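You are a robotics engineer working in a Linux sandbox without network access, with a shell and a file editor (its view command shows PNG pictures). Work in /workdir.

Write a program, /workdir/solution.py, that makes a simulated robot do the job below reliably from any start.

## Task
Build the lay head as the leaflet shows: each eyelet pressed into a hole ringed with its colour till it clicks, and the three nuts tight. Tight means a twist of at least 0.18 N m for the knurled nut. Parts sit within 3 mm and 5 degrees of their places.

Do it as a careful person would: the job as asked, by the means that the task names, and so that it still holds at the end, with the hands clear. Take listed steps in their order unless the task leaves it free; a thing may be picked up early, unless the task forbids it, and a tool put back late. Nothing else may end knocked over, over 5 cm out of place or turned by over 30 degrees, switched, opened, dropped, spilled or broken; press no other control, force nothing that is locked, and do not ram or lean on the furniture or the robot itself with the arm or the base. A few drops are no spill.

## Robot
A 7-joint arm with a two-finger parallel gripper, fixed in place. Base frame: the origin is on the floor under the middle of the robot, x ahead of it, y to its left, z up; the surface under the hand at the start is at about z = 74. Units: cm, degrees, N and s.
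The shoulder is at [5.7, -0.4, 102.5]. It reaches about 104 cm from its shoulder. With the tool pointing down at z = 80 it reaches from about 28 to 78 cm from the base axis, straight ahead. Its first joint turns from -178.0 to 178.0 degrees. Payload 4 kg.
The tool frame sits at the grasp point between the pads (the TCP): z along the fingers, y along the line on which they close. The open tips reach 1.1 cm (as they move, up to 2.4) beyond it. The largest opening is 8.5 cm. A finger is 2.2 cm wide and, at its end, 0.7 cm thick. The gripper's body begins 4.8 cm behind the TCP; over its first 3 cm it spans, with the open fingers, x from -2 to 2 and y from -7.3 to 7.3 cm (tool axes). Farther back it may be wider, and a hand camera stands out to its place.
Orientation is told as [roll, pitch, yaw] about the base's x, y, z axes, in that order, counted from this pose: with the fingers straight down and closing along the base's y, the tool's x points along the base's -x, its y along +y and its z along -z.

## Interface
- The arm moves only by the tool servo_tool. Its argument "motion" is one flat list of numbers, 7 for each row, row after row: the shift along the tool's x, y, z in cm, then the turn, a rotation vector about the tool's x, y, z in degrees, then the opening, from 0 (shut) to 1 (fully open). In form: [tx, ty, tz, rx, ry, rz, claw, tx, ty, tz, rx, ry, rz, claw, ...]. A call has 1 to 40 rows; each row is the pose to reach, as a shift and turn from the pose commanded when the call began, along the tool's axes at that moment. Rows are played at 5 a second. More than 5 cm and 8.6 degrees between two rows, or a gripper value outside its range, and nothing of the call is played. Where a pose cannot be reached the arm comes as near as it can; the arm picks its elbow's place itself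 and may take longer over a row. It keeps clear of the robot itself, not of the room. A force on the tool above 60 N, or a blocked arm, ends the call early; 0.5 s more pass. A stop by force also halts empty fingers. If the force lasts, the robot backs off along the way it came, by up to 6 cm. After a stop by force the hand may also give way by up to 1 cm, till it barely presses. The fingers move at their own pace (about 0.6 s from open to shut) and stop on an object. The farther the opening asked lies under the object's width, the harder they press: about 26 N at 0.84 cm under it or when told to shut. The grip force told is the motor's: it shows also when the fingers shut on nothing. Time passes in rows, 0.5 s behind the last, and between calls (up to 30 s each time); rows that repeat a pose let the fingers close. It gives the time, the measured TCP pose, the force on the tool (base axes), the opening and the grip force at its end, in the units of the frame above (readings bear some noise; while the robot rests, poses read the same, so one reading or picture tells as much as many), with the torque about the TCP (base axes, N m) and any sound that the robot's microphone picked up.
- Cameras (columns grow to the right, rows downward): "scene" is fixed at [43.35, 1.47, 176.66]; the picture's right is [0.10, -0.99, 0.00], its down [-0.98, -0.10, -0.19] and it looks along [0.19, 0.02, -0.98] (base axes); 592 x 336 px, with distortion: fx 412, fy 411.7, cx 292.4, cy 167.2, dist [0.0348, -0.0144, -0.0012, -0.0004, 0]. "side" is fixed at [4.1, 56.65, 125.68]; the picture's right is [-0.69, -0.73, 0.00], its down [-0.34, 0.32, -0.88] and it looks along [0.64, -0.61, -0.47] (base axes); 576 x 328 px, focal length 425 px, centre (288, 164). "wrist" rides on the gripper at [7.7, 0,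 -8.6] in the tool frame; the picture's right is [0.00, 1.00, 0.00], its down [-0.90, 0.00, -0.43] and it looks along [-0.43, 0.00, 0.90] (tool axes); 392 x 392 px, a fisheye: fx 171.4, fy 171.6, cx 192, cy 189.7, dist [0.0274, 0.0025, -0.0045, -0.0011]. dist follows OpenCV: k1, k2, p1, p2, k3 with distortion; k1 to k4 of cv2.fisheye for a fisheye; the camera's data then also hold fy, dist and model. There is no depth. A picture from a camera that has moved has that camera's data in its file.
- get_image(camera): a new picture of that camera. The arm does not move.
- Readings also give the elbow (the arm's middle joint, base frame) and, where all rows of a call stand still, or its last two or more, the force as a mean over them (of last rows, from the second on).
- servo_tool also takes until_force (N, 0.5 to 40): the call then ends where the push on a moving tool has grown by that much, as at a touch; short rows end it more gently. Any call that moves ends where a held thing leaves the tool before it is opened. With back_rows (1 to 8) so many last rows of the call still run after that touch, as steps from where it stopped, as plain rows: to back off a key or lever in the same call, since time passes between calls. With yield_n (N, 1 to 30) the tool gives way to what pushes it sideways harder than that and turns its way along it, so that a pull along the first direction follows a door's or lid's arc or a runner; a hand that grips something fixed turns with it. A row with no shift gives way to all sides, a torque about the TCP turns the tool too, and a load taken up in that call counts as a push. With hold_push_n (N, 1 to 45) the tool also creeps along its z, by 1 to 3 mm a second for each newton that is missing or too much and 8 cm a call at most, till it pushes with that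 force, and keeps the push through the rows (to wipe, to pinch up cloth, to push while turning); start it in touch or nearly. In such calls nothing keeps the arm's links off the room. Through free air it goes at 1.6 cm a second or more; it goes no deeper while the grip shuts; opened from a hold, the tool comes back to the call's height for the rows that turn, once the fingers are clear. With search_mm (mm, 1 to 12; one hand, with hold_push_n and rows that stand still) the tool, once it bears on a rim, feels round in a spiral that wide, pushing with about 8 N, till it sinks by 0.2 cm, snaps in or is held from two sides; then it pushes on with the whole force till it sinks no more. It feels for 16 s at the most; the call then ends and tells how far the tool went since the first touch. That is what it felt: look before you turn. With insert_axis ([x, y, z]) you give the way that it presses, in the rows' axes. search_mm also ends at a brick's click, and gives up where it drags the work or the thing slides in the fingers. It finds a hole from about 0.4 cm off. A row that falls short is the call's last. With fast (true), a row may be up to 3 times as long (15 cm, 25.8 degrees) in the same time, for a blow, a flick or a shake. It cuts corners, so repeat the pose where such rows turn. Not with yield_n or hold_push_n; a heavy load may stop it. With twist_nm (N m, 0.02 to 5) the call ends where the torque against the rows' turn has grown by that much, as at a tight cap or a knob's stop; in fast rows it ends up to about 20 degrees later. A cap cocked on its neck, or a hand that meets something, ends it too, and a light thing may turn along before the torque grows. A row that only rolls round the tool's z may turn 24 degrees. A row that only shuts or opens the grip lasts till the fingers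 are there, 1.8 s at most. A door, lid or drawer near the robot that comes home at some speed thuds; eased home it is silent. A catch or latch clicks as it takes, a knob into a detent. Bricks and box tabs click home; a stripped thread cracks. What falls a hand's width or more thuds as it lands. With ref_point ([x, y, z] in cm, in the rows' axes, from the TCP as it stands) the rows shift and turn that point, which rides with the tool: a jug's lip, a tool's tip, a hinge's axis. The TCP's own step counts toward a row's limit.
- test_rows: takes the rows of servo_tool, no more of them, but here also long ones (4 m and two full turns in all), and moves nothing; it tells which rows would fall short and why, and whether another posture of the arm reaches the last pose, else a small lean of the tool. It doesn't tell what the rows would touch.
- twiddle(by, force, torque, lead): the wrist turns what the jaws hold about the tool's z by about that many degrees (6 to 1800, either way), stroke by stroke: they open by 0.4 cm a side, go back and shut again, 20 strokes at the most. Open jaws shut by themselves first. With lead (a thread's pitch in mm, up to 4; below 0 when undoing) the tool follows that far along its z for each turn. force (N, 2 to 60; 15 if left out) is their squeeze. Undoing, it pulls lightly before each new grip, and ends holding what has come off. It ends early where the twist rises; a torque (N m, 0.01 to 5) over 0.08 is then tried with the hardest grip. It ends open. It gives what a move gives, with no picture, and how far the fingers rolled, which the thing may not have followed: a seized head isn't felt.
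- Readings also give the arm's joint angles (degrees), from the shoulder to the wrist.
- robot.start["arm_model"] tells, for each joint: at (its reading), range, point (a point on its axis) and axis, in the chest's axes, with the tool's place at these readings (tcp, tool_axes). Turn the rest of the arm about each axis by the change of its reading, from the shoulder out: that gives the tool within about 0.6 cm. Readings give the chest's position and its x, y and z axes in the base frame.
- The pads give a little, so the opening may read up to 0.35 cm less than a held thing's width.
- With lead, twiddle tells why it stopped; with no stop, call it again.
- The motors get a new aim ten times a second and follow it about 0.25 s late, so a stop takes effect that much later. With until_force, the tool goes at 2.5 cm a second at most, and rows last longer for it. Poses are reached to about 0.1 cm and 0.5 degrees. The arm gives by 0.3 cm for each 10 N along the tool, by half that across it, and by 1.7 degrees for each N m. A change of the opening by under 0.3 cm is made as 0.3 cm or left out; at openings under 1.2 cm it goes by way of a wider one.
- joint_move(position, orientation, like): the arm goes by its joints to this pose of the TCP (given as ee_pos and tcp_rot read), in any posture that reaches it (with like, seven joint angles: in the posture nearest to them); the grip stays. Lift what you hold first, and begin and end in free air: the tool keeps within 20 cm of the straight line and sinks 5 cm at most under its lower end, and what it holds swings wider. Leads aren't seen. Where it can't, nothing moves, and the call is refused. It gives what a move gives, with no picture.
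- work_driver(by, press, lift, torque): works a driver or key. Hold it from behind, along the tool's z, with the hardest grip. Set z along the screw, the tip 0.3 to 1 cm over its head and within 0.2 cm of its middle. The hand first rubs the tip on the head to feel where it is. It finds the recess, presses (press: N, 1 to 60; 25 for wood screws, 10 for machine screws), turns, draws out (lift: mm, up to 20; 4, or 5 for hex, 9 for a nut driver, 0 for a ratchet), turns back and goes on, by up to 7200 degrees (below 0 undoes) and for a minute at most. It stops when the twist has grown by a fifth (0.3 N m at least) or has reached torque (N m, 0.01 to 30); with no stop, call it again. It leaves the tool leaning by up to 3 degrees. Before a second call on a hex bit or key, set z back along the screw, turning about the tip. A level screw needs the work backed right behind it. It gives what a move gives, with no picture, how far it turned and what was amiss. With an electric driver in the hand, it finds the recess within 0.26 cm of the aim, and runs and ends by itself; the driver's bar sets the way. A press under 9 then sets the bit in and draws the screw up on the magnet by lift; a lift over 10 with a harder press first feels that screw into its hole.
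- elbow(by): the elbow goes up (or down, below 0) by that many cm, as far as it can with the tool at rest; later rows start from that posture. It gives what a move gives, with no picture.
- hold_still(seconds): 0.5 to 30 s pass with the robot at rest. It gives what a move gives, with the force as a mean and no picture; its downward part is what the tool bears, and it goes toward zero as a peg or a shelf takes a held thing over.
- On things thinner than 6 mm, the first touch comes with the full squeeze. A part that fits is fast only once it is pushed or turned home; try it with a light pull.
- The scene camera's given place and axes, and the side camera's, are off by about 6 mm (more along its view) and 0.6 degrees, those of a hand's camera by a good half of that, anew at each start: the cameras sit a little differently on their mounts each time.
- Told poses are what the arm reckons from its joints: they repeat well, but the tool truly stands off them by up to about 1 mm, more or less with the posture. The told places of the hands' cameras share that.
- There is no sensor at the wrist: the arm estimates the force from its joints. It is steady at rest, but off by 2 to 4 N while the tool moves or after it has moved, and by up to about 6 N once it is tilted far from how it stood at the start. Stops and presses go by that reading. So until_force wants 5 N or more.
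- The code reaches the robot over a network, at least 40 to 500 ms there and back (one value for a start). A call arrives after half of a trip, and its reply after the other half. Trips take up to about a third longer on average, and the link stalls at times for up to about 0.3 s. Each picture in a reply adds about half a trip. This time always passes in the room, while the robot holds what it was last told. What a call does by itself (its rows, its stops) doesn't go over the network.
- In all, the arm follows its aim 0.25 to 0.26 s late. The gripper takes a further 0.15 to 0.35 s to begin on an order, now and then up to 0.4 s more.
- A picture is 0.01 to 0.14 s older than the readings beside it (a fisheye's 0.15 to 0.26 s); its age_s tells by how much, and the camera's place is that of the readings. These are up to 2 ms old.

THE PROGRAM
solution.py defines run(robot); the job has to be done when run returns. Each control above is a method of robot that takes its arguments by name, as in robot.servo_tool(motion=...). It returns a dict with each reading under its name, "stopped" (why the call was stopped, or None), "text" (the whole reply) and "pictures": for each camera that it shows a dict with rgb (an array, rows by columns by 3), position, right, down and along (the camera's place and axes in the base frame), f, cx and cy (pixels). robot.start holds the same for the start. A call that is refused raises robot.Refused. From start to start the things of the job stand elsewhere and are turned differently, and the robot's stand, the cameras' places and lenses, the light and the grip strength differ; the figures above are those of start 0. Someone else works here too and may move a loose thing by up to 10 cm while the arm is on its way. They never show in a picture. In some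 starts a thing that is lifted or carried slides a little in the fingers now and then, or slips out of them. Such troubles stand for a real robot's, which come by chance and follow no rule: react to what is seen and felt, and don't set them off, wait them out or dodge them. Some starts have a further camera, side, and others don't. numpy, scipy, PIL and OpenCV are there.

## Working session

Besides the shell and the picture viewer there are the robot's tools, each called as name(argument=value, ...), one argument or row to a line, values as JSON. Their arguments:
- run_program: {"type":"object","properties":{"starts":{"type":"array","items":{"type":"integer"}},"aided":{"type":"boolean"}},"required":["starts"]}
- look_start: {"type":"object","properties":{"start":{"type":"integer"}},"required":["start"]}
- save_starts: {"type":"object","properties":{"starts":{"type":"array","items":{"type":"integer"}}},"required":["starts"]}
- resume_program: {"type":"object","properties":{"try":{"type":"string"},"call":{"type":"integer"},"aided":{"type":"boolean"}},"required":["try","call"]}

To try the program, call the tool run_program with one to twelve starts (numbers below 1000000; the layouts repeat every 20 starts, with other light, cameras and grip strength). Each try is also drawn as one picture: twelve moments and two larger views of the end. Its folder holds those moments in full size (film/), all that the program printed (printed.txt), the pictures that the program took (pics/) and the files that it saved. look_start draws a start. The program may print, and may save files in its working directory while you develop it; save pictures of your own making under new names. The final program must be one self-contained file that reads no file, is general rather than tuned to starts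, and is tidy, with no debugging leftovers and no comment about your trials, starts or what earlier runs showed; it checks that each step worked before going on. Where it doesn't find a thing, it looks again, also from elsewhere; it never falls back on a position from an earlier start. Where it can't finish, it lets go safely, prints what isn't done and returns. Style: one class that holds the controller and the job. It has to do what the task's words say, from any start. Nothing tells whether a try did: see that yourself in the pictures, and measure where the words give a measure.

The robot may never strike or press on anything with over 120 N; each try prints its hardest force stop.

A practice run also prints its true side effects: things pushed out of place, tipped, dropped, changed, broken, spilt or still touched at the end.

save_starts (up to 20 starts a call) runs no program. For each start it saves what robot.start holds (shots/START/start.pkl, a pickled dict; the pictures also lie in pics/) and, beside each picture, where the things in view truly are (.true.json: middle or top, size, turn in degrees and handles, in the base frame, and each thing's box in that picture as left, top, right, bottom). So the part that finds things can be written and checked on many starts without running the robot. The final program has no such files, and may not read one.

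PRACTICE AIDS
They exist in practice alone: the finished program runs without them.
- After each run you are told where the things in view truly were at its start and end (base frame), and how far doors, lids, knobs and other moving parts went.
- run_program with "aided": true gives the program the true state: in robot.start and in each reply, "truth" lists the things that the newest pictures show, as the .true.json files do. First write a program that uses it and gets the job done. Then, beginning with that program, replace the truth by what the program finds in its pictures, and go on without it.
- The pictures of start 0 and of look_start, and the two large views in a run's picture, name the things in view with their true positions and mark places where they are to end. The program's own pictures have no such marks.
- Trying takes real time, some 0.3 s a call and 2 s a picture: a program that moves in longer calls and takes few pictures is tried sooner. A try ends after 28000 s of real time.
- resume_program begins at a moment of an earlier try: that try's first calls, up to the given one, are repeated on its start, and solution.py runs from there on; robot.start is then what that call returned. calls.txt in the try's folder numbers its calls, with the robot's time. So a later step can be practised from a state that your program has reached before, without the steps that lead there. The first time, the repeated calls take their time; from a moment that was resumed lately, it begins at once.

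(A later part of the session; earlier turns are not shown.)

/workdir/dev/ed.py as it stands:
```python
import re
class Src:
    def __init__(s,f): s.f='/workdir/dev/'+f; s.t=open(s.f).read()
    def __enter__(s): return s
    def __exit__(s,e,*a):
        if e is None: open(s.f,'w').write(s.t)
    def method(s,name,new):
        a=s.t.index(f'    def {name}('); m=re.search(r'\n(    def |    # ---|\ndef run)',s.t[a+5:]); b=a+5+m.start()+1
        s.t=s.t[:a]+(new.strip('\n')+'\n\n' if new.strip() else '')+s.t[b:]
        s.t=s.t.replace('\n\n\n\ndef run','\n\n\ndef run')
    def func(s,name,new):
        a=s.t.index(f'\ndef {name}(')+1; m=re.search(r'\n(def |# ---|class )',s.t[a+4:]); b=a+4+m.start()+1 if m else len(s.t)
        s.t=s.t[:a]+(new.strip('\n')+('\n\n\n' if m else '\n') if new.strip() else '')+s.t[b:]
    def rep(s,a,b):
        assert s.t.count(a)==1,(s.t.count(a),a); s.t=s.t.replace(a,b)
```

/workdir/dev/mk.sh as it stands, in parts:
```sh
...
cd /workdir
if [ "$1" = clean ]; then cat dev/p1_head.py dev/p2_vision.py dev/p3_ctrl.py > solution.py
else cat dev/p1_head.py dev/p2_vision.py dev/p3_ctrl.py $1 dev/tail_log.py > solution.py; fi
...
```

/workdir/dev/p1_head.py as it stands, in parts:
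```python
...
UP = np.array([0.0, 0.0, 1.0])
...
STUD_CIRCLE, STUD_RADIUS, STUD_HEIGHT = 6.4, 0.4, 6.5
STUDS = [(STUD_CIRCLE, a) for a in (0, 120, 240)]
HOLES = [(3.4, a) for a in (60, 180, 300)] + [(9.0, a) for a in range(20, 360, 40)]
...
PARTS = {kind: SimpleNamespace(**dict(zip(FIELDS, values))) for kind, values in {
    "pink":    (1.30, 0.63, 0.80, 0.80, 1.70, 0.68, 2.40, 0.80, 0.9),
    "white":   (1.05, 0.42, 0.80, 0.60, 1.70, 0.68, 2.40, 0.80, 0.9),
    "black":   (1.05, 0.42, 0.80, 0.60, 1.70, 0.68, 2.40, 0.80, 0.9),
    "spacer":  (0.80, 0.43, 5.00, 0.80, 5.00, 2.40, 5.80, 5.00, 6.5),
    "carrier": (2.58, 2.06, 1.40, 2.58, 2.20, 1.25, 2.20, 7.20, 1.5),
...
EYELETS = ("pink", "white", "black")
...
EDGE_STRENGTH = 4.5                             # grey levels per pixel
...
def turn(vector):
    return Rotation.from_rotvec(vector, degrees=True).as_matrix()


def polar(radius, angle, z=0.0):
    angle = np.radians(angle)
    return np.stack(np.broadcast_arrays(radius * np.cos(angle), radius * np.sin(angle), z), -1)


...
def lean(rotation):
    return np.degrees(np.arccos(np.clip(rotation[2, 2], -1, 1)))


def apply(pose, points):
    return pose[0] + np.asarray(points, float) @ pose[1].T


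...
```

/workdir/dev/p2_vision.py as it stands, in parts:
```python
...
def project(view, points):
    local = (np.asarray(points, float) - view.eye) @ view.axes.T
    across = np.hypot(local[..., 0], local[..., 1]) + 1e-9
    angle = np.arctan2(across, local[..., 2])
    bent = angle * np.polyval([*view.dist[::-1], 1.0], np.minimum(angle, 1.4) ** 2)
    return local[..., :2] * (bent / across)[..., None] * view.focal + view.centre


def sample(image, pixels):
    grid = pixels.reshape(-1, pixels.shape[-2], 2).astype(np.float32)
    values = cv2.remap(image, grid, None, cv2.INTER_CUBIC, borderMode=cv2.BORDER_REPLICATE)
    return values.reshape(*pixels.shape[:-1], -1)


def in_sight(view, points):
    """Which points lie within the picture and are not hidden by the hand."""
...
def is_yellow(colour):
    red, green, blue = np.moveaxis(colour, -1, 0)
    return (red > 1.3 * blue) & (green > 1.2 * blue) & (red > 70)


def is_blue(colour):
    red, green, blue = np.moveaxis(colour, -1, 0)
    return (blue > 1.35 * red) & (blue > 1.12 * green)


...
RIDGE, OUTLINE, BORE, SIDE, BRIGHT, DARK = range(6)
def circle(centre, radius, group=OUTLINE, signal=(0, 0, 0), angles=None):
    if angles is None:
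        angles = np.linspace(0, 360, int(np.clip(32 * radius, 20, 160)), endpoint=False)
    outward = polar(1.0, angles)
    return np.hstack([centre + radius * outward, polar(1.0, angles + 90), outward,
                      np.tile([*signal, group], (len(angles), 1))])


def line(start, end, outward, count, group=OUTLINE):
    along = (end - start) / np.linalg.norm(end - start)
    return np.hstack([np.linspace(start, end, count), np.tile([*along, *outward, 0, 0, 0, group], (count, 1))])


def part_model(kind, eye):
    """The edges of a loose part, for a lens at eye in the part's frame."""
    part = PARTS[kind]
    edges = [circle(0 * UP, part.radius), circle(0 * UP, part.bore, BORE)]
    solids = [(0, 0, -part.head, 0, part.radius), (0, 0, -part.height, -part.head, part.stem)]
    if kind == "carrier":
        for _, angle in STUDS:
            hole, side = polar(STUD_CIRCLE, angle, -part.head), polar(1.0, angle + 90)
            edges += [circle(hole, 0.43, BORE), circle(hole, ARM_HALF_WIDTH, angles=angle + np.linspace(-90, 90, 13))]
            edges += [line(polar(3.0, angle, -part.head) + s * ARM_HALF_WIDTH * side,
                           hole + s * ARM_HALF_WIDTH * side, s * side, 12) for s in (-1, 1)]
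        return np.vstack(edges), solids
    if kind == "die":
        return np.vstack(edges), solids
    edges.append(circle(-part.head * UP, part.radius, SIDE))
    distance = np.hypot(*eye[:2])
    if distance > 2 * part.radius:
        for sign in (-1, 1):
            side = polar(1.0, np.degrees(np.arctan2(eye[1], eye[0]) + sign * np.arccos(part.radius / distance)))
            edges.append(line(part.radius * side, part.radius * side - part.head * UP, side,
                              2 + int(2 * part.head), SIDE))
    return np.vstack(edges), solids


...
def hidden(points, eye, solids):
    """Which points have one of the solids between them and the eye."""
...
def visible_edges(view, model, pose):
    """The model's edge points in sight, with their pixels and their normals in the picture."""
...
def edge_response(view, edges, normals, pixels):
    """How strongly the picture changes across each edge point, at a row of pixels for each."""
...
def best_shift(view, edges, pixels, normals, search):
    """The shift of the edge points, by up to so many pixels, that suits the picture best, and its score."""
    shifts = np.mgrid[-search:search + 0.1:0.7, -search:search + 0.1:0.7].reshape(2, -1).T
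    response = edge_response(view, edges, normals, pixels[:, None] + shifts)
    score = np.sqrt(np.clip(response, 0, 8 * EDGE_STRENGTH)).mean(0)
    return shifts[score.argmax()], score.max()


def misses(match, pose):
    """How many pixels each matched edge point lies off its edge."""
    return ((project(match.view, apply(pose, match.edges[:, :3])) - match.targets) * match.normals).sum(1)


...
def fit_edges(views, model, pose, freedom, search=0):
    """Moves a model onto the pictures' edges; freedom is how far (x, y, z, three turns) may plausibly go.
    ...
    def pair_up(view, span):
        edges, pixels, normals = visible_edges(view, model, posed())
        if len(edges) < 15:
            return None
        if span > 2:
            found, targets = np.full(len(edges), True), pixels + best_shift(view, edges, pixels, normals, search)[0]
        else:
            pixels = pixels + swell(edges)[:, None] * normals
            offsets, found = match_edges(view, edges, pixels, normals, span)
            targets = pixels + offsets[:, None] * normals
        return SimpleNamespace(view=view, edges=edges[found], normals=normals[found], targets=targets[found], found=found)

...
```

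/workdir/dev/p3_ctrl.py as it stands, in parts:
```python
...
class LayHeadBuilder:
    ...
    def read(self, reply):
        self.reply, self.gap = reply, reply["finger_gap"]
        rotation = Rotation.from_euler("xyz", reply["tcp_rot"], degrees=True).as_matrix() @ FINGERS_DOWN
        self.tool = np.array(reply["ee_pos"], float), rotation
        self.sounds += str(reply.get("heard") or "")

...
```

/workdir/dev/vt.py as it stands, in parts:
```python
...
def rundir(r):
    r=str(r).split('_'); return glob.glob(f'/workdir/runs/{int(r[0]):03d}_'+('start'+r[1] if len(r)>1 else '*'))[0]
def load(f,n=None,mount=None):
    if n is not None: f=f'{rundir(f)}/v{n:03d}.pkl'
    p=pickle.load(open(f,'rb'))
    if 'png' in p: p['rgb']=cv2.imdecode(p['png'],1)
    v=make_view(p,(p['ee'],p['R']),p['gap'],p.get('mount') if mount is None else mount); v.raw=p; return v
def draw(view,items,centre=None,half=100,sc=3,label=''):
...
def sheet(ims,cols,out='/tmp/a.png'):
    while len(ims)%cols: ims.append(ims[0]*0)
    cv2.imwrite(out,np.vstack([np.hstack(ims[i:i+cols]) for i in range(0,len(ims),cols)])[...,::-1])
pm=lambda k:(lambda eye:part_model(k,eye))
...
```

View /tmp/a.png

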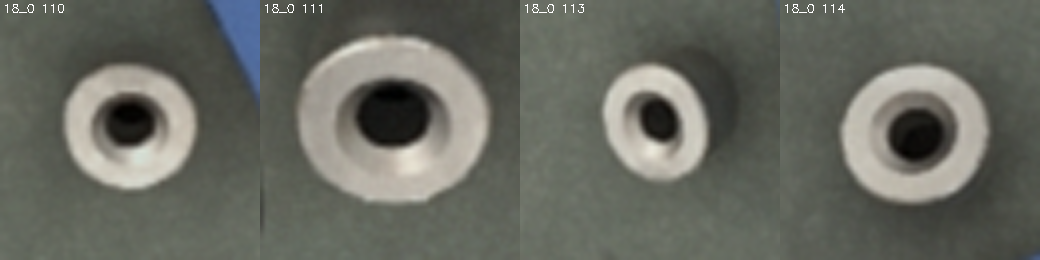

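```bash
cd /workdir/dev; cat > p2b_stray.py <<'EOF'


# ---------------------------------------------------------------- dropped parts

def outline_model(kind, eye):
    """The outline and the bore of a round part in any attitude, for a lens at eye in the part's frame."""
    part = PARTS[kind]
    solids = [(0, 0, -part.head, 0, part.radius)] + [(0, 0, -part.height, -part.head, part.stem)] * (part.stem < part.radius)
    edges = np.vstack([edge for _, _, bottom, top, radius in solids for edge in
                       (circle(top * UP, radius), circle(bottom * UP, radius), *flanks(radius, top, bottom, eye, 3.5))])
    edges = edges[~hidden(2 * (edges[:, :3] + 0.06 * edges[:, 6:9]) - eye, eye, solids)]
    ends = [z for z, facing in ((0, eye[2]), (-part.height, -eye[2])) if facing > 0.4 * np.linalg.norm(eye)]
    return np.vstack([edges] + [circle(z * UP, part.bore, BORE) for z in ends]), solids


def flanks(radius, top, bottom, eye, density):
    distance = np.hypot(*eye[:2])
    if distance < 2 * radius:
        return []
    sides = polar(1.0, np.degrees(np.arctan2(eye[1], eye[0]) + np.array([-1, 1]) * np.arccos(radius / distance)))
    return [line(radius * side + top * UP, radius * side + bottom * UP, side, 2 + int(density * (top - bottom)), SIDE)
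            for side in sides]


def may_be(kind, colour):
    """Whether a colour could be that of a kind of part, however it lies."""
    red, green, blue = np.moveaxis(colour, -1, 0)
    if kind == "nut":
        return is_yellow(colour)
    if kind == "carrier":
        return is_blue(colour)
    if kind == "black":
        return (green < 150) & ~is_yellow(colour + 15) & ~is_blue(colour + 15)
    if kind == "pink":
        return (red > 135) & (blue > 0.75 * green) & (red > green + 8)
    return (red > 130) & (blue > 0.7 * green) & (red < 1.15 * green + 5)


def stray_mask(view, kind, known):
    """The pixels that stand out in a kind's colour, other than those of known cylinders (top, radius, height)."""
    image = np.clip(view.image, 0, 255).astype(np.uint8)
    around = cv2.medianBlur(image, 2 * int(20 * max(PARTS[kind].radius, 1)) + 1)
    mask = (may_be(kind, view.image) & (np.linalg.norm(view.image - around, axis=-1) > 22)).astype(np.float32)
    for top, radius, height in known:
        rims = top + polar(radius, np.arange(0, 360, 30), np.array([[0], [-height]])).reshape(-1, 3)
        cv2.fillConvexPoly(mask, cv2.convexHull(project(view, rims).round().astype(np.int32)), 0)
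    return mask


def stray_spots(views, kind, centre, known):
    """The places round a point of the table at which all views show the kind's colour, the clearest first."""
    part = PARTS[kind]
    size = max(2 * part.radius, part.height)
    places = centre + np.moveaxis(np.mgrid[-14:14:0.25, -14:14:0.25, 0.8:10:0.4], 0, -1)
    shares = []
    for view in views:
        blurred = cv2.GaussianBlur(stray_mask(view, kind, known), (0, 0), 0.3 * size * view.focal[0] / (view.eye[2] - centre[2]))
        shares.append(sample(blurred, project(view, places))[..., 0])
    share = np.prod(np.maximum(shares, 0), 0) ** (1 / len(views))
    level, share = share.argmax(-1), share.max(-1)
    peaks = (share >= cv2.dilate(share, np.ones((7, 7)))) & (share > 0.06)
    spots = places[(*np.nonzero(peaks), level[peaks])][np.argsort(-share[peaks])]
    return [spot for spot in spots if sum(in_sight(view, spot) for view in views) == len(views)]


def attitudes(kind):
    """Rotations that cover the ways in which a part may come to rest."""
    if kind == "carrier":
        return [turn(axis) @ turn([0, 0, yaw]) for yaw in range(0, 120, 12) for axis in [0 * UP, *polar(15, range(0, 360, 60))]]
    leans = {0: 360, 30: 45, 62: 24, 90: 18, 120: 30, 150: 60, 180: 360}
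    return [turn(polar(lean, side)) for lean, step in leans.items() for side in range(0, 360, step)
            if lean <= 90 or PARTS[kind].stem < PARTS[kind].radius]


def fit_stray(views, kind, spot):
    """The best fit of a part at a spot, in whatever attitude."""
    part = PARTS[kind]

    def model(eye):
        return part_model(kind, eye) if kind == "carrier" else outline_model(kind, eye)

    def merit(pose, search):
        edges = [visible_edges(view, model, pose) for view in views]
        return np.mean([best_shift(view, *seen, search)[1] if len(seen[0]) else 0 for view, seen in zip(views, edges)])

    poses = [(spot + (part.head + part.height) / 4 * (1 - max(rotation[2, 2], 0)) * rotation[:, 2], rotation)
             for rotation in attitudes(kind)]
    poses.sort(key=lambda pose: -merit(pose, 4.2))
    fits = [fit_edges(views, model, pose, (1, 1, 1, 10, 10, 10), search=4.2) for pose in poses[:10]]
    fits = [fit_edges(views, model, fit.pose, (0.3, 0.3, 0.3, 10, 10, 10)) for fit in fits]
    for fit in fits:
        fit.merit = merit(fit.pose, 0)
    return max(fits, key=lambda fit: fit.merit)
EOF
cat > t7.py <<'EOF'
exec(open('/workdir/dev/vt.py').read().split("if __name__")[0]); exec(open('/workdir/dev/p2b_stray.py').read())
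import re
NAMES={'pink eyelet':'pink','white eyelet':'white','black eyelet':'black','long spacer':'spacer','die carrier':'carrier','closing die':'die'}
def cases(r):
    for l in open(rundir(r)+'/short.log'):
        m=re.match(r'\s*DROP (\w+) \[(.*)\] first view (\d+)',l)
        if m: yield m[1],np.array(m[2].split(),float),int(m[3])
def truths(views):
    out={}
    for v in views:
        for t in v.raw['truth']:
            if t['name'] in NAMES: out[(t['name'],tuple(np.round(t['centre'],0)))]=(NAMES[t['name']],np.array(t['centre']),t['tilt'])
    return list(out.values())
if __name__=='__main__':
  ims=[]
  for r in sys.argv[1].split(','):
    for kind,p,n in cases(r):
        if len(sys.argv)>2 and kind not in sys.argv[2]: continue
        views=[load(r,n+k) for k in range(3)]; raw=views[0].raw; T=truths(views); t0=time.time()
        known=[(apply(raw['plate'],polar(*s,STUD_HEIGHT)),STUD_RADIUS+0.1,STUD_HEIGHT) for s in STUDS]
        before=truths([load(r,k) for k in range(n-5,n)])
        new=[t for t in T if t[0]==kind and not any(np.linalg.norm(t[1]-b[1])<0.3 for b in before)]
        known+=[(c+[0,0,PARTS[k].height/2],PARTS[k].radius+0.1,PARTS[k].height) for k,c,tl in T if not any(c is t[1] for t in new) and k!='carrier']
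        spots=stray_spots(views,kind,np.r_[p[:2],raw['table']],known)
        print(r,n,kind,'truth',[(t[1],t[2]) for t in new],'spots',len(spots))
        fits=[fit_stray(views,kind,s) for s in spots[:4]]
        for s,f in zip(spots,fits):
            c=apply(f.pose,[0,0,-PARTS[kind].height/2]); d=min([np.linalg.norm(c-t[1]) for t in new]+[99])
            if d<1.5 or f.quality>0.6: print('    ','HIT ' if d<0.6 else 'near' if d<1.5 else '    ',s,c,f'lean {lean(f.pose[1]):.0f} q {f.quality:.2f} m {f.merit:.2f} d {d:.2f}')
        if fits:
            f=max(fits,key=lambda f:f.quality); mod=pm(kind) if kind=='carrier' else (lambda e:outline_model(kind,e))
            ims+=[draw(v,[(mod,f.pose)],centre=apply(f.pose,[0,0,-PARTS[kind].height/2]),half=26,sc=3,label=f'{n} {lean(f.pose[1]):.0f} {f.quality:.2f}') for v in views]
  sheet(ims,9)
EOF
(time python3 t7.py 18_0 > /tmp/o1.txt; cp /tmp/a.png /tmp/a0.png) 2>&1 | grep -v "^$\|user\|sys"; cat /tmp/o1.txt | sed 's/array//g'
```

```text
real	2m0.596s
18_0 15 pink truth [(([64.2, 11.9, 77.3]), 61)] spots 1
     HIT  [64.23 12.1  77.6 ] [64.2  11.84 77.34] lean 57 q 0.95 m 5.12 d 0.07
18_0 20 pink truth [(([60.7, 17.9, 74.8]), 180)] spots 1
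     HIT  [60.52 17.92 74.8 ] [60.52 17.9  74.4 ] lean 19 q 0.94 m 5.91 d 0.44
18_0 25 pink truth [(([64.3,  8.8, 77. ]), 0)] spots 1
     HIT  [64.38  8.76 77.2 ] [64.34  8.78 77.04] lean 8 q 0.88 m 5.75 d 0.06
18_0 30 white truth [(([67.3, 16. , 75.1]), 90)] spots 12
     HIT  [67.4  16.14 75.6 ] [67.21 16.27 75.25] lean 59 q 0.71 m 5.44 d 0.32
          [64.15 24.14 76.  ] [64.08 24.18 75.47] lean 13 q 0.96 m 5.92 d 8.80
          [58.15 13.14 76.4 ] [58.21 12.27 75.82] lean 29 q 0.67 m 5.36 d 9.85
18_0 35 white truth [(([70.6, 14.5, 75.1]), 90)] spots 9
          [65.8  17.39 75.2 ] [65.66 17.44 74.94] lean 58 q 0.95 m 5.88 d 5.75
     HIT  [70.8  14.64 75.2 ] [70.57 14.54 75.12] lean 88 q 0.92 m 5.68 d 0.06
          [69.55 29.14 76.4 ] [69.76 29.51 75.55] lean 13 q 0.93 m 5.70 d 15.04
          [59.3  12.64 76.8 ] [58.75 12.3  75.7 ] lean 3 q 0.72 m 5.27 d 12.06
18_0 40 white truth [(([61.1, 38.5, 76.5]), 63)] spots 4
     HIT  [61.19 38.5  76.4 ] [61.07 38.6  76.5 ] lean 59 q 0.99 m 5.99 d 0.10
          [65.44 17.75 75.6 ] [65.63 17.44 74.97] lean 58 q 0.95 m 5.93 d 21.59
          [69.69 29.25 76.  ] [70.16 29.5  75.52] lean 30 q 0.90 m 5.92 d 12.80
18_0 45 white truth [(([61.3, 23.6, 76.5]), 0)] spots 8
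     HIT  [61.32 23.71 76.8 ] [61.32 23.69 76.43] lean 5 q 0.98 m 6.00 d 0.12
          [65.82 17.46 74.8 ] [65.62 17.43 75.04] lean 55 q 0.91 m 5.83 d 7.67
          [69.82 29.46 76.  ] [69.8  29.47 75.51] lean 12 q 0.96 m 5.94 d 10.38
          [57.32 12.46 76.4 ] [57.95 12.46 76.8 ] lean 147 q 0.70 m 5.39 d 11.63
18_0 50 white truth [] spots 13
          [59.87  5.5  77.2 ] [60.06  5.62 76.59] lean 35 q 0.97 m 5.88 d 99.00
          [65.62 17.25 75.6 ] [65.63 17.4  75.12] lean 62 q 0.92 m 5.53 d 99.00
          [55.37  2.   76.4 ] [55.38  1.23 76.17] lean 31 q 0.66 m 5.28 d 99.00
          [59.12 11.25 76.8 ] [58.8  12.08 76.47] lean 60 q 0.65 m 5.25 d 99.00
18_0 55 white truth [(([ 84.2, -14.1,  74.8]), 180)] spots 13
          [59.97  5.63 76.8 ] [60.09  5.63 76.63] lean 36 q 0.94 m 5.82 d 31.21
          [59.22 -2.37 76.4 ] [59.03 -3.21 75.76] lean 20 q 0.69 m 5.32 d 27.44
18_0 60 black truth [(([64.5, 27.4, 76.5]), 180)] spots 20
     HIT  [64.54 27.43 76.4 ] [64.52 27.43 76.4 ] lean 178 q 0.90 m 4.92 d 0.11
18_0 65 black truth [(([62.3, 18.6, 74.9]), 64)] spots 15
18_0 70 black truth [(([66.9,  9.4, 77. ]), 0)] spots 17
     HIT  [66.92  9.38 77.6 ] [66.77  9.39 76.95] lean 5 q 0.93 m 5.63 d 0.14
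          [65.92  6.88 75.6 ] [65.79  6.8  75.33] lean 158 q 0.68 m 4.76 d 3.29
18_0 75 spacer truth [(([ 66.3, -12. ,  74.7]), 90)] spots 4
     HIT  [ 66.21 -11.87  75.2 ] [ 66.22 -12.    75.29] lean 76 q 0.83 m 5.49 d 0.59
          [59.21 -3.62 76.  ] [59.05 -3.44 73.3 ] lean 1 q 0.65 m 4.83 d 11.31
          [54.96  1.13 75.6 ] [54.64  1.71 74.92] lean 29 q 0.62 m 5.12 d 18.00
          [70.71 -0.87 76.  ] [71.44 -0.64 74.7 ] lean 29 q 0.62 m 5.06 d 12.47
18_0 80 spacer truth [(([61.7, -7.7, 76.5]), 0)] spots 5
          [59.9  5.5 76.8] [60.43  5.81 76.21] lean 28 q 0.65 m 4.81 d 13.57
     HIT  [61.65 -7.75 79.2 ] [61.62 -7.7  76.47] lean 0 q 0.87 m 4.93 d 0.09
          [59.4 -3.5 75.6] [59.03 -3.6  74.56] lean 5 q 0.65 m 4.94 d 5.26
18_0 85 spacer truth [(([56.2, -6.4, 74.7]), 90)] spots 4
     HIT  [56.06 -6.45 74.8 ] [56.15 -6.44 74.83] lean 85 q 0.79 m 5.36 d 0.14
          [59.81  5.05 77.6 ] [59.69  6.09 76.31] lean 32 q 0.61 m 4.88 d 13.06
          [ 66.31 -11.45  74.8 ] [ 66.36 -11.96  74.79] lean 88 q 0.91 m 5.44 d 11.58
          [55.31  1.05 76.  ] [55.3   1.4  75.62] lean 29 q 0.66 m 4.99 d 7.91
18_0 90 carrier truth [(([67.9, -2.2, 78.1]), 15)] spots 4
     near [67.97 -2.39 78.4 ] [67.15 -1.95 77.41] lean 11 q 0.45 m 3.70 d 1.05
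18_0 95 nut truth [] spots 8
          [ 59.24 -10.3   75.6 ] [ 59.49 -10.44  75.1 ] lean 13 q 0.88 m 5.76 d 99.00
          [ 57.49 -20.55  76.8 ] [ 57.55 -20.74  75.77] lean 7 q 0.96 m 5.71 d 99.00
18_0 102 nut truth [] spots 21
18_0 107 nut truth [] spots 17
          [59.15 -3.83 77.6 ] [59.3  -3.48 76.21] lean 9 q 0.67 m 4.68 d 99.00
18_0 112 die truth [(([ 58.3, -33.3,  75.4]), 180)] spots 5
     HIT  [ 58.45 -33.57  76.4 ] [ 58.23 -33.21  75.42] lean 1 q 0.88 m 4.83 d 0.11
```

View /tmp/a0.png

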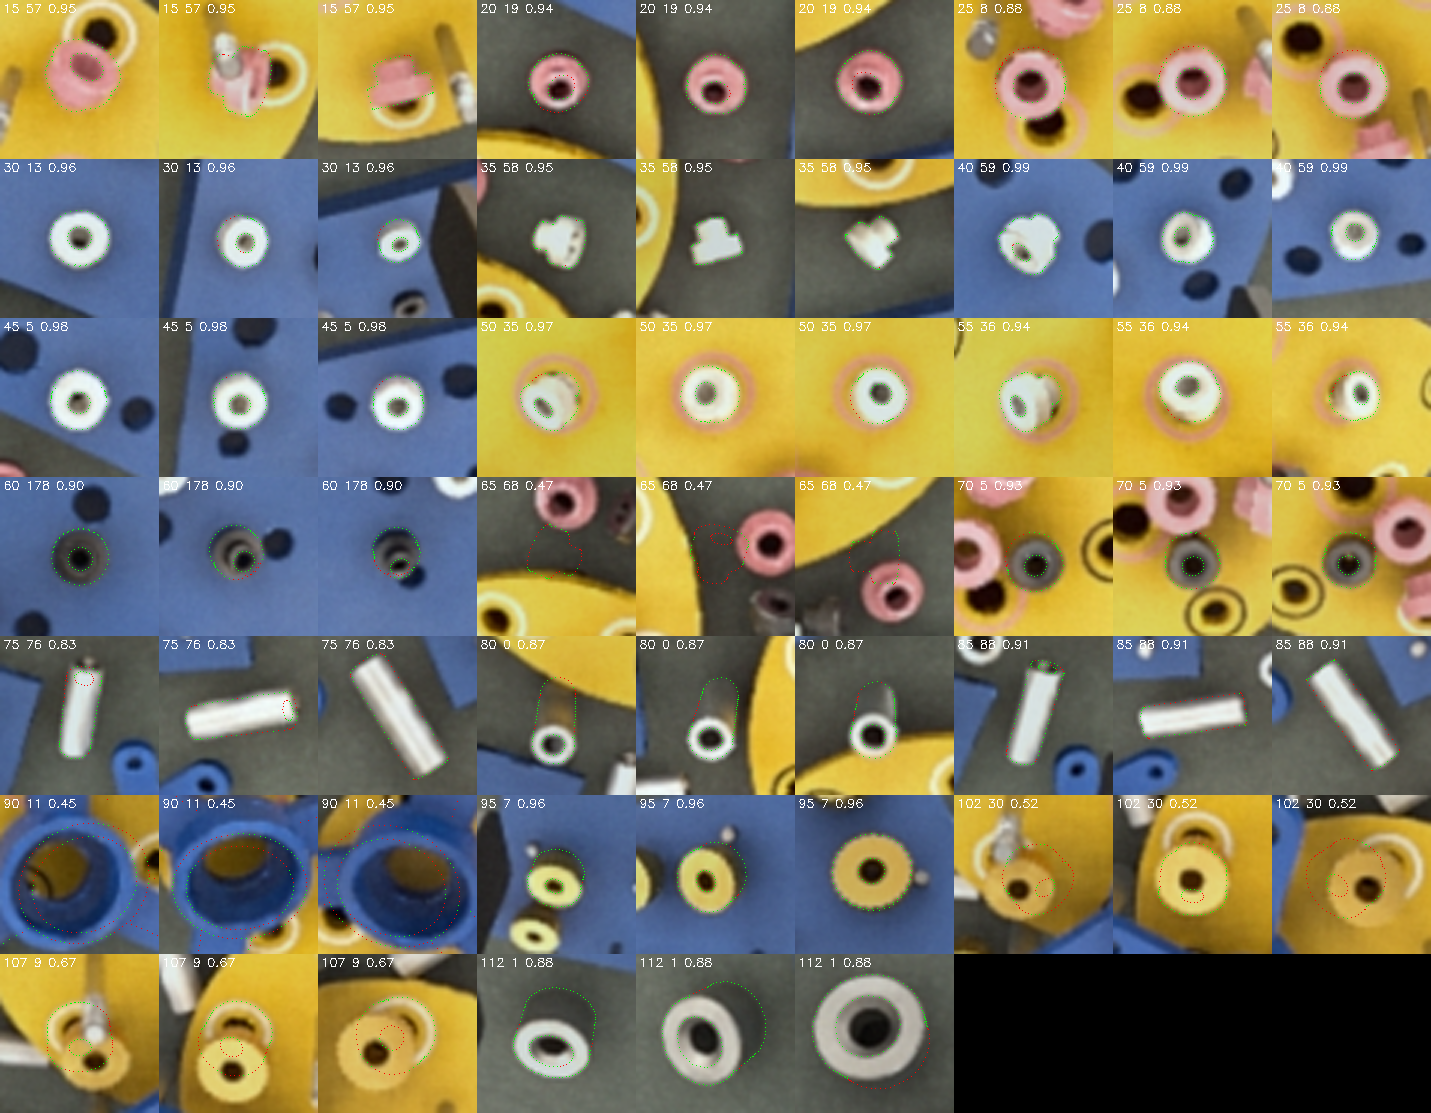

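```bash
cd /workdir/dev; python3 - <<'EOF'
from ed import Src
with Src('p2_vision.py') as s:
    s.func('best_shift','''
def shift_scores(view, edges, pixels, normals, shifts):
    """How well the edge points suit the picture, for each of some shifts in pixels."""
    response = edge_response(view, edges, normals, pixels[:, None] + shifts)
    return np.sqrt(np.clip(response, 0, 8 * EDGE_STRENGTH)).mean(0)
''')
    s.rep('''            found, targets = np.full(len(edges), True), pixels + best_shift(view, edges, pixels, normals, search)[0]
''','''            shifts = np.mgrid[-search:search + 0.1:0.7, -search:search + 0.1:0.7].reshape(2, -1).T
            found = np.full(len(edges), True)
            targets = pixels + shifts[shift_scores(view, edges, pixels, normals, shifts).argmax()]
''')
    s.rep('''    edges.append(circle(-part.head * UP, part.radius, SIDE))
    distance = np.hypot(*eye[:2])
    if distance > 2 * part.radius:
        for sign in (-1, 1):
            side = polar(1.0, np.degrees(np.arctan2(eye[1], eye[0]) + sign * np.arccos(part.radius / distance)))
            edges.append(line(part.radius * side, part.radius * side - part.head * UP, side,
                              2 + int(2 * part.head), SIDE))
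    return np.vstack(edges), solids
''','''    edges += [circle(-part.head * UP, part.radius, SIDE), *flanks(part.radius, 0, -part.head, eye, 2)]
    return np.vstack(edges), solids
''')
    s.rep('''def part_model(kind, eye):''','''def flanks(radius, top, bottom, eye, density):
    """The two straight edges of an upright cylinder, with so many points to a centimetre."""
    distance = np.hypot(*eye[:2])
    if distance < 2 * radius:
        return []
    sides = polar(1.0, np.degrees(np.arctan2(eye[1], eye[0]) + np.array([-1, 1]) * np.arccos(radius / distance)))
    return [line(radius * side + top * UP, radius * side + bottom * UP, side, 2 + int(density * (top - bottom)), SIDE)
            for side in sides]


def part_model(kind, eye):''')
with Src('p2b_stray.py') as s:
    s.func('flanks','')
    s.rep("circle(z * UP, part.bore, BORE) for z in ends]","circle(z * UP, part.bore, BORE, (0.5, 0.7, 0.5)) for z in ends]")
    s.func('stray_mask','''
def stray_mask(view, kind, known):
    """The pixels that stand out in a kind's colour, other than those of known cylinders (top, radius, height)."""
    around = cv2.medianBlur(np.clip(view.image, 0, 255).astype(np.uint8), 2 * int(20 * PARTS[kind].radius) + 1)
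    coloured = may_be(kind, view.image).astype(np.float32)
    mask = np.maximum(coloured * np.clip(np.linalg.norm(view.image - around, axis=-1) / 30 - 0.6, 0, 1),
                      cv2.erode(coloured, np.ones((7, 7))) * (np.linalg.norm(view.gradient, axis=(0, 3)) > 1.3 * EDGE_STRENGTH))
    for top, radius, height in known:
        rims = top + polar(radius + 0.2, np.arange(0, 360, 30), np.array([[0], [-height]])).reshape(-1, 3)
        cv2.fillConvexPoly(mask, cv2.convexHull(project(view, rims).round().astype(np.int32)), 0)
    return mask
''')
    s.func('fit_stray','''
def fit_stray(views, kind, spot, table):
    """The best fit of a part at a spot, in whatever attitude; its quality counts only close matches."""
    part = PARTS[kind]
    size = max(2 * part.radius, part.height)
    offsets = np.mgrid[-4:5, -4:5, -3:4].reshape(3, -1).T * [0.14, 0.14, 0.3] * (size / 2.1) ** 0.7

    def model(eye):
        return part_model(kind, eye) if kind == "carrier" else outline_model(kind, eye)

    def placed(rotation):
        top = spot + (part.head + part.height) / 4 * (1 - max(rotation[2, 2], 0)) * rotation[:, 2]
        scores = np.zeros(len(offsets))
        for view in views:
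            seen = visible_edges(view, model, (top, rotation))
            if len(seen[0]):
                scores += shift_scores(view, *seen, project(view, spot + offsets) - project(view, spot))
        scores *= lowest(kind, (top, rotation)) + offsets[:, 2] > table - 0.3
        return scores.max(), (top + offsets[scores.argmax()], rotation)

    def refined(pose):
        for _ in range(2):
            fit = fit_edges(views, model, pose, (0.5, 0.5, 0.5, 10, 10, 10))
            pose = fit.pose
        if fit.quality:
            fit.quality = np.mean([np.exp(-2 * misses(match, pose) ** 2).sum() / len(match.found) for match in fit.matches])
            fit.quality *= lowest(kind, pose) > table - 0.35 and max(
                np.mean([may_be(kind, sample(view.image, project(view, apply(pose, ring)))) for view in views])
                for ring in polar((part.radius + part.bore) / 2, np.arange(0, 360, 20), np.array([[0], [-part.head / 2]]))) > 0.55
        return fit

    starts = [pose for group in attitudes(kind) for _, pose in sorted(map(placed, group), key=lambda pair: -pair[0])[:3]]
    return max(map(refined, starts), key=lambda fit: fit.quality)
''')
    s.func('attitudes','''
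def attitudes(kind):
    """Rotations that cover the ways in which a part may come to rest, in groups of like lean."""
    if kind == "carrier":
        return [[turn(axis) @ turn([0, 0, yaw]) for yaw in range(0, 120, 6)] for axis in [0 * UP, *polar(14, np.arange(0, 360, 45))]]
    steps = {0: 360, 30: 45, 62: 20, 90: 12, 120: 30, 150: 60, 180: 360}
    return [[turn(polar(angle, side)) for side in range(0, 360, step)] for angle, step in steps.items()
            if angle <= 90 or PARTS[kind].stem < PARTS[kind].radius]


def lowest(kind, pose):
    """The level of a part's lowest point."""
    part, (top, rotation) = PARTS[kind], pose
    return min(top[2] - depth * rotation[2, 2] - radius * np.hypot(*rotation[:2, 2])
               for depth, radius in ((0, part.radius), (part.head, part.radius), (part.height, part.stem)))
''')
with Src('t7.py') as s:
    s.rep("fit_stray(views,kind,s) for s in spots[:4]","fit_stray(views,kind,s,raw['table']) for s in spots[:4]")
    s.rep("        spots=stray_spots","        if kind not in EYELETS: known+=[(apply(raw['plate'],polar(*h)),1.2,0.1) for h in HOLES]\n        spots=stray_spots")
    s.rep("f.quality>0.6: print","f.quality>0.4: print")
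    s.rep(" m {f.merit:.2f}","")
    s.rep("f=max(fits,key=lambda f:f.quality);","f=min(fits,key=lambda f:min([np.linalg.norm(f.pose[0]-t[1]) for t in new]+[99])-f.quality);")
    s.rep("sheet(ims,9)","sheet(ims,9,f'/tmp/s{sys.argv[1]}.png')")
EOF
export OMP_NUM_THREADS=1 OPENBLAS_NUM_THREADS=1; time (python3 t7.py 18_0 > /tmp/o1.txt & python3 t7.py 18_11 > /tmp/o2.txt; wait); cat /tmp/o1.txt /tmp/o2.txt| sed 's/array//g'
```

```text
18_0 15 pink truth [(([64.2, 11.9, 77.3]), 61)] spots 1
     HIT  [64.48 12.35 77.2 ] [64.19 11.84 77.33] lean 57 q 0.77 d 0.07
18_0 20 pink truth [(([60.7, 17.9, 74.8]), 180)] spots 1
     HIT  [60.52 17.92 74.8 ] [60.67 17.95 74.8 ] lean 178 q 0.76 d 0.06
18_0 25 pink truth [(([64.3,  8.8, 77. ]), 0)] spots 1
     HIT  [64.38  8.51 77.2 ] [64.25  8.74 77.02] lean 0 q 0.69 d 0.08
18_0 30 white truth [(([67.3, 16. , 75.1]), 90)] spots 10
     HIT  [67.4  16.14 75.6 ] [67.31 16.03 75.04] lean 89 q 0.67 d 0.07
          [64.15 24.14 76.  ] [64.08 24.18 75.47] lean 13 q 0.83 d 8.80
18_0 35 white truth [(([70.6, 14.5, 75.1]), 90)] spots 9
          [65.8  17.39 75.2 ] [65.66 17.44 74.94] lean 59 q 0.84 d 5.75
     HIT  [70.55 14.89 75.6 ] [70.58 14.54 75.11] lean 89 q 0.69 d 0.05
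          [69.55 29.14 76.4 ] [69.76 29.55 75.54] lean 15 q 0.78 d 15.08
18_0 40 white truth [(([61.1, 38.5, 76.5]), 63)] spots 4
     HIT  [61.19 38.5  76.4 ] [61.07 38.6  76.51] lean 60 q 0.89 d 0.10
          [65.44 17.75 75.6 ] [65.63 17.44 74.97] lean 58 q 0.79 d 21.59
          [69.69 29.25 76.  ] [69.86 29.42 75.51] lean 13 q 0.72 d 12.66
18_0 45 white truth [(([61.3, 23.6, 76.5]), 0)] spots 8
     HIT  [61.32 23.71 76.8 ] [61.32 23.69 76.43] lean 5 q 0.89 d 0.12
          [65.82 17.46 74.8 ] [65.62 17.43 75.04] lean 55 q 0.75 d 7.67
          [69.82 29.46 76.  ] [69.81 29.47 75.51] lean 12 q 0.83 d 10.38
          [57.32 12.46 76.4 ] [58.19 12.37 76.86] lean 74 q 0.43 d 11.66
18_0 50 white truth [] spots 12
          [59.87  5.5  77.2 ] [60.06  5.62 76.58] lean 35 q 0.81 d 99.00
          [65.62 17.25 75.6 ] [65.63 17.4  75.12] lean 62 q 0.71 d 99.00
18_0 55 white truth [(([ 84.2, -14.1,  74.8]), 180)] spots 13
          [59.97  5.63 76.8 ] [60.09  5.63 76.62] lean 35 q 0.82 d 31.21
          [83.47  8.63 76.4 ] [84.67  8.77 75.15] lean 130 q 0.53 d 22.88
          [59.22 -2.37 76.4 ] [59.15 -3.14 75.78] lean 95 q 0.40 d 27.36
          [59.72 -4.37 76.  ] [59.5  -3.66 76.63] lean 84 q 0.45 d 26.88
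18_0 60 black truth [(([64.5, 27.4, 76.5]), 180)] spots 25
     HIT  [64.54 27.43 76.4 ] [64.52 27.43 76.4 ] lean 178 q 0.79 d 0.11
18_0 65 black truth [(([62.3, 18.6, 74.9]), 64)] spots 14
     HIT  [62.29 18.7  74.8 ] [62.57 18.62 74.81] lean 87 q 0.43 d 0.28
18_0 70 black truth [(([66.9,  9.4, 77. ]), 0)] spots 11
     HIT  [66.92  9.38 77.6 ] [66.77  9.4  76.95] lean 5 q 0.79 d 0.14
          [65.92  6.88 75.6 ] [65.73  7.24 76.26] lean 120 q 0.42 d 2.57
18_0 75 spacer truth [(([ 66.3, -12. ,  74.7]), 90)] spots 1
     HIT  [ 66.21 -11.87  75.2 ] [ 66.26 -11.95  74.83] lean 87 q 0.62 d 0.15
18_0 80 spacer truth [(([61.7, -7.7, 76.5]), 0)] spots 1
     HIT  [61.65 -7.75 79.2 ] [61.62 -7.7  76.47] lean 0 q 0.74 d 0.09
18_0 85 spacer truth [(([56.2, -6.4, 74.7]), 90)] spots 3
     HIT  [56.06 -6.45 74.8 ] [56.16 -6.43 74.76] lean 90 q 0.63 d 0.08
          [ 66.31 -10.7   74.8 ] [ 66.34 -11.97  74.85] lean 87 q 0.60 d 11.57
          [ 66.31 -13.2   75.2 ] [ 66.34 -11.97  74.85] lean 87 q 0.60 d 11.57
18_0 90 carrier truth [(([67.9, -2.2, 78.1]), 15)] spots 3
          [67.97 -2.39 78.4 ] [66.35 -1.9  78.29] lean 15 q 0.76 d 1.59
18_0 95 nut truth [] spots 13
          [ 59.24 -10.3   75.6 ] [ 59.4  -10.31  75.04] lean 6 q 0.77 d 99.00
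          [ 57.49 -20.55  76.8 ] [ 57.54 -20.74  75.77] lean 7 q 0.78 d 99.00
          [67.24  4.95 77.2 ] [66.06  4.62 75.16] lean 62 q 0.44 d 99.00
18_0 102 nut truth [] spots 20
          [61.89 -3.71 77.2 ] [61.86 -3.8  77.85] lean 59 q 0.45 d 99.00
          [72.89  9.04 74.8 ] [71.78  9.02 76.06] lean 41 q 0.41 d 99.00
          [ 59.39 -10.46  75.6 ] [ 59.36 -10.42  75.  ] lean 5 q 0.79 d 99.00
18_0 107 nut truth [] spots 19
          [61.9  -3.58 77.2 ] [61.38 -4.15 75.4 ] lean 29 q 0.43 d 99.00
          [72.4   8.92 74.8 ] [71.78  8.99 76.03] lean 39 q 0.42 d 99.00
18_0 112 die truth [(([ 58.3, -33.3,  75.4]), 180)] spots 5
     HIT  [ 58.45 -33.57  76.4 ] [ 58.23 -33.18  75.45] lean 2 q 0.77 d 0.14
18_11 15 pink truth [(([64.8, 14.5, 77. ]), 40)] spots 1
     HIT  [64.87 14.66 76.85] [64.87 14.42 76.99] lean 37 q 0.68 d 0.11
18_11 20 pink truth [(([60.7, 19. , 74.8]), 0)] spots 1
     HIT  [60.78 19.06 75.65] [60.81 18.87 74.91] lean 5 q 0.81 d 0.20
18_11 25 pink truth [(([67.5, 24.6, 76.8]), 160)] spots 1
     HIT  [67.34 24.67 76.05] [67.63 24.47 76.88] lean 160 q 0.78 d 0.20
18_11 30 white truth [(([56.3, 18.6, 75.1]), 90)] spots 5
     HIT  [56.23 18.48 75.65] [56.34 18.53 75.16] lean 95 q 0.70 d 0.10
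          [64.23 23.98 76.05] [64.34 23.88 75.54] lean 12 q 0.81 d 9.63
          [69.73 29.23 76.45] [69.92 29.34 75.55] lean 9 q 0.74 d 17.35
18_11 35 white truth [] spots 7
          [69.17 28.18 77.65] [70.02 29.51 75.54] lean 21 q 0.80 d 99.00
18_11 40 white truth [(([58.7, 32.3, 76.5]), 63)] spots 4
     HIT  [58.86 32.4  76.45] [58.82 32.17 76.68] lean 56 q 0.78 d 0.26
          [69.61 29.15 76.45] [70.17 29.28 75.9 ] lean 40 q 0.76 d 11.87
18_11 45 white truth [(([59.1,  3. , 77.1]), 63)] spots 9
     HIT  [59.31  2.84 77.25] [59.12  2.96 77.25] lean 58 q 0.69 d 0.16
18_11 50 white truth [] spots 6
          [70.05  9.28 76.85] [70.08  9.36 77.2 ] lean 174 q 0.73 d 99.00
18_11 55 white truth [(([72.3, 15.9, 74.8]), 180)] spots 8
          [69.9   9.53 77.25] [70.08  9.39 77.23] lean 174 q 0.70 d 7.29
     HIT  [72.4  15.78 74.85] [72.36 15.8  75.03] lean 175 q 0.76 d 0.25
18_11 60 black truth [(([68.8, 18. , 74.9]), 63)] spots 13
18_11 65 black truth [(([61.8, 13.7, 77. ]), 0)] spots 18
     HIT  [61.96 13.59 77.65] [61.89 13.58 77.06] lean 8 q 0.81 d 0.16
18_11 70 black truth [] spots 13
18_11 75 spacer truth [(([62.4, -9. , 74.7]), 90)] spots 4
     HIT  [62.42 -9.05 75.25] [62.39 -9.16 75.17] lean 91 q 0.73 d 0.50
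          [69.42  7.95 78.45] [69.94  9.17 77.8 ] lean 32 q 0.53 d 19.91
18_11 80 spacer truth [(([62.9, -4.8, 76.9]), 90)] spots 1
     HIT  [63.05 -5.58 76.45] [62.87 -4.87 76.97] lean 89 q 0.44 d 0.10
18_11 85 spacer truth [(([ 60.3, -20.4,  75.5]), 90)] spots 3
     HIT  [ 60.3  -20.38  76.05] [ 60.5  -20.61  75.9 ] lean 90 q 0.56 d 0.50
          [63.8  -8.13 74.85] [62.4  -9.18 75.03] lean 86 q 0.46 d 11.42
          [60.8  -9.63 74.85] [62.44 -9.18 75.41] lean 77 q 0.47 d 11.42
18_11 90 carrier truth [(([71.6, -7.4, 76.2]), 19)] spots 2
          [70.41 -7.55 75.65] [70.04 -7.37 76.45] lean 19 q 0.81 d 1.58
18_11 95 nut truth [] spots 17
          [ 65.45 -11.14  75.25] [ 65.68 -11.27  75.3 ] lean 59 q 0.79 d 99.00
          [54.7   4.61 74.85] [55.7   5.15 76.65] lean 67 q 0.41 d 99.00
18_11 100 nut truth [] spots 19
          [62.16  3.17 76.45] [61.8   3.84 77.33] lean 5 q 0.74 d 99.00
18_11 105 nut truth [] spots 4
          [ 65.21 -11.27  75.65] [ 65.6  -11.38  75.34] lean 64 q 0.57 d 99.00
18_11 110 die truth [(([65.9,  4.4, 77.6]), 0)] spots 4
     HIT  [66.61  4.88 78.05] [65.92  4.28 77.69] lean 2 q 0.69 d 0.15
real	4m18.214s
user	8m0.878s
sys	0m13.686s
```

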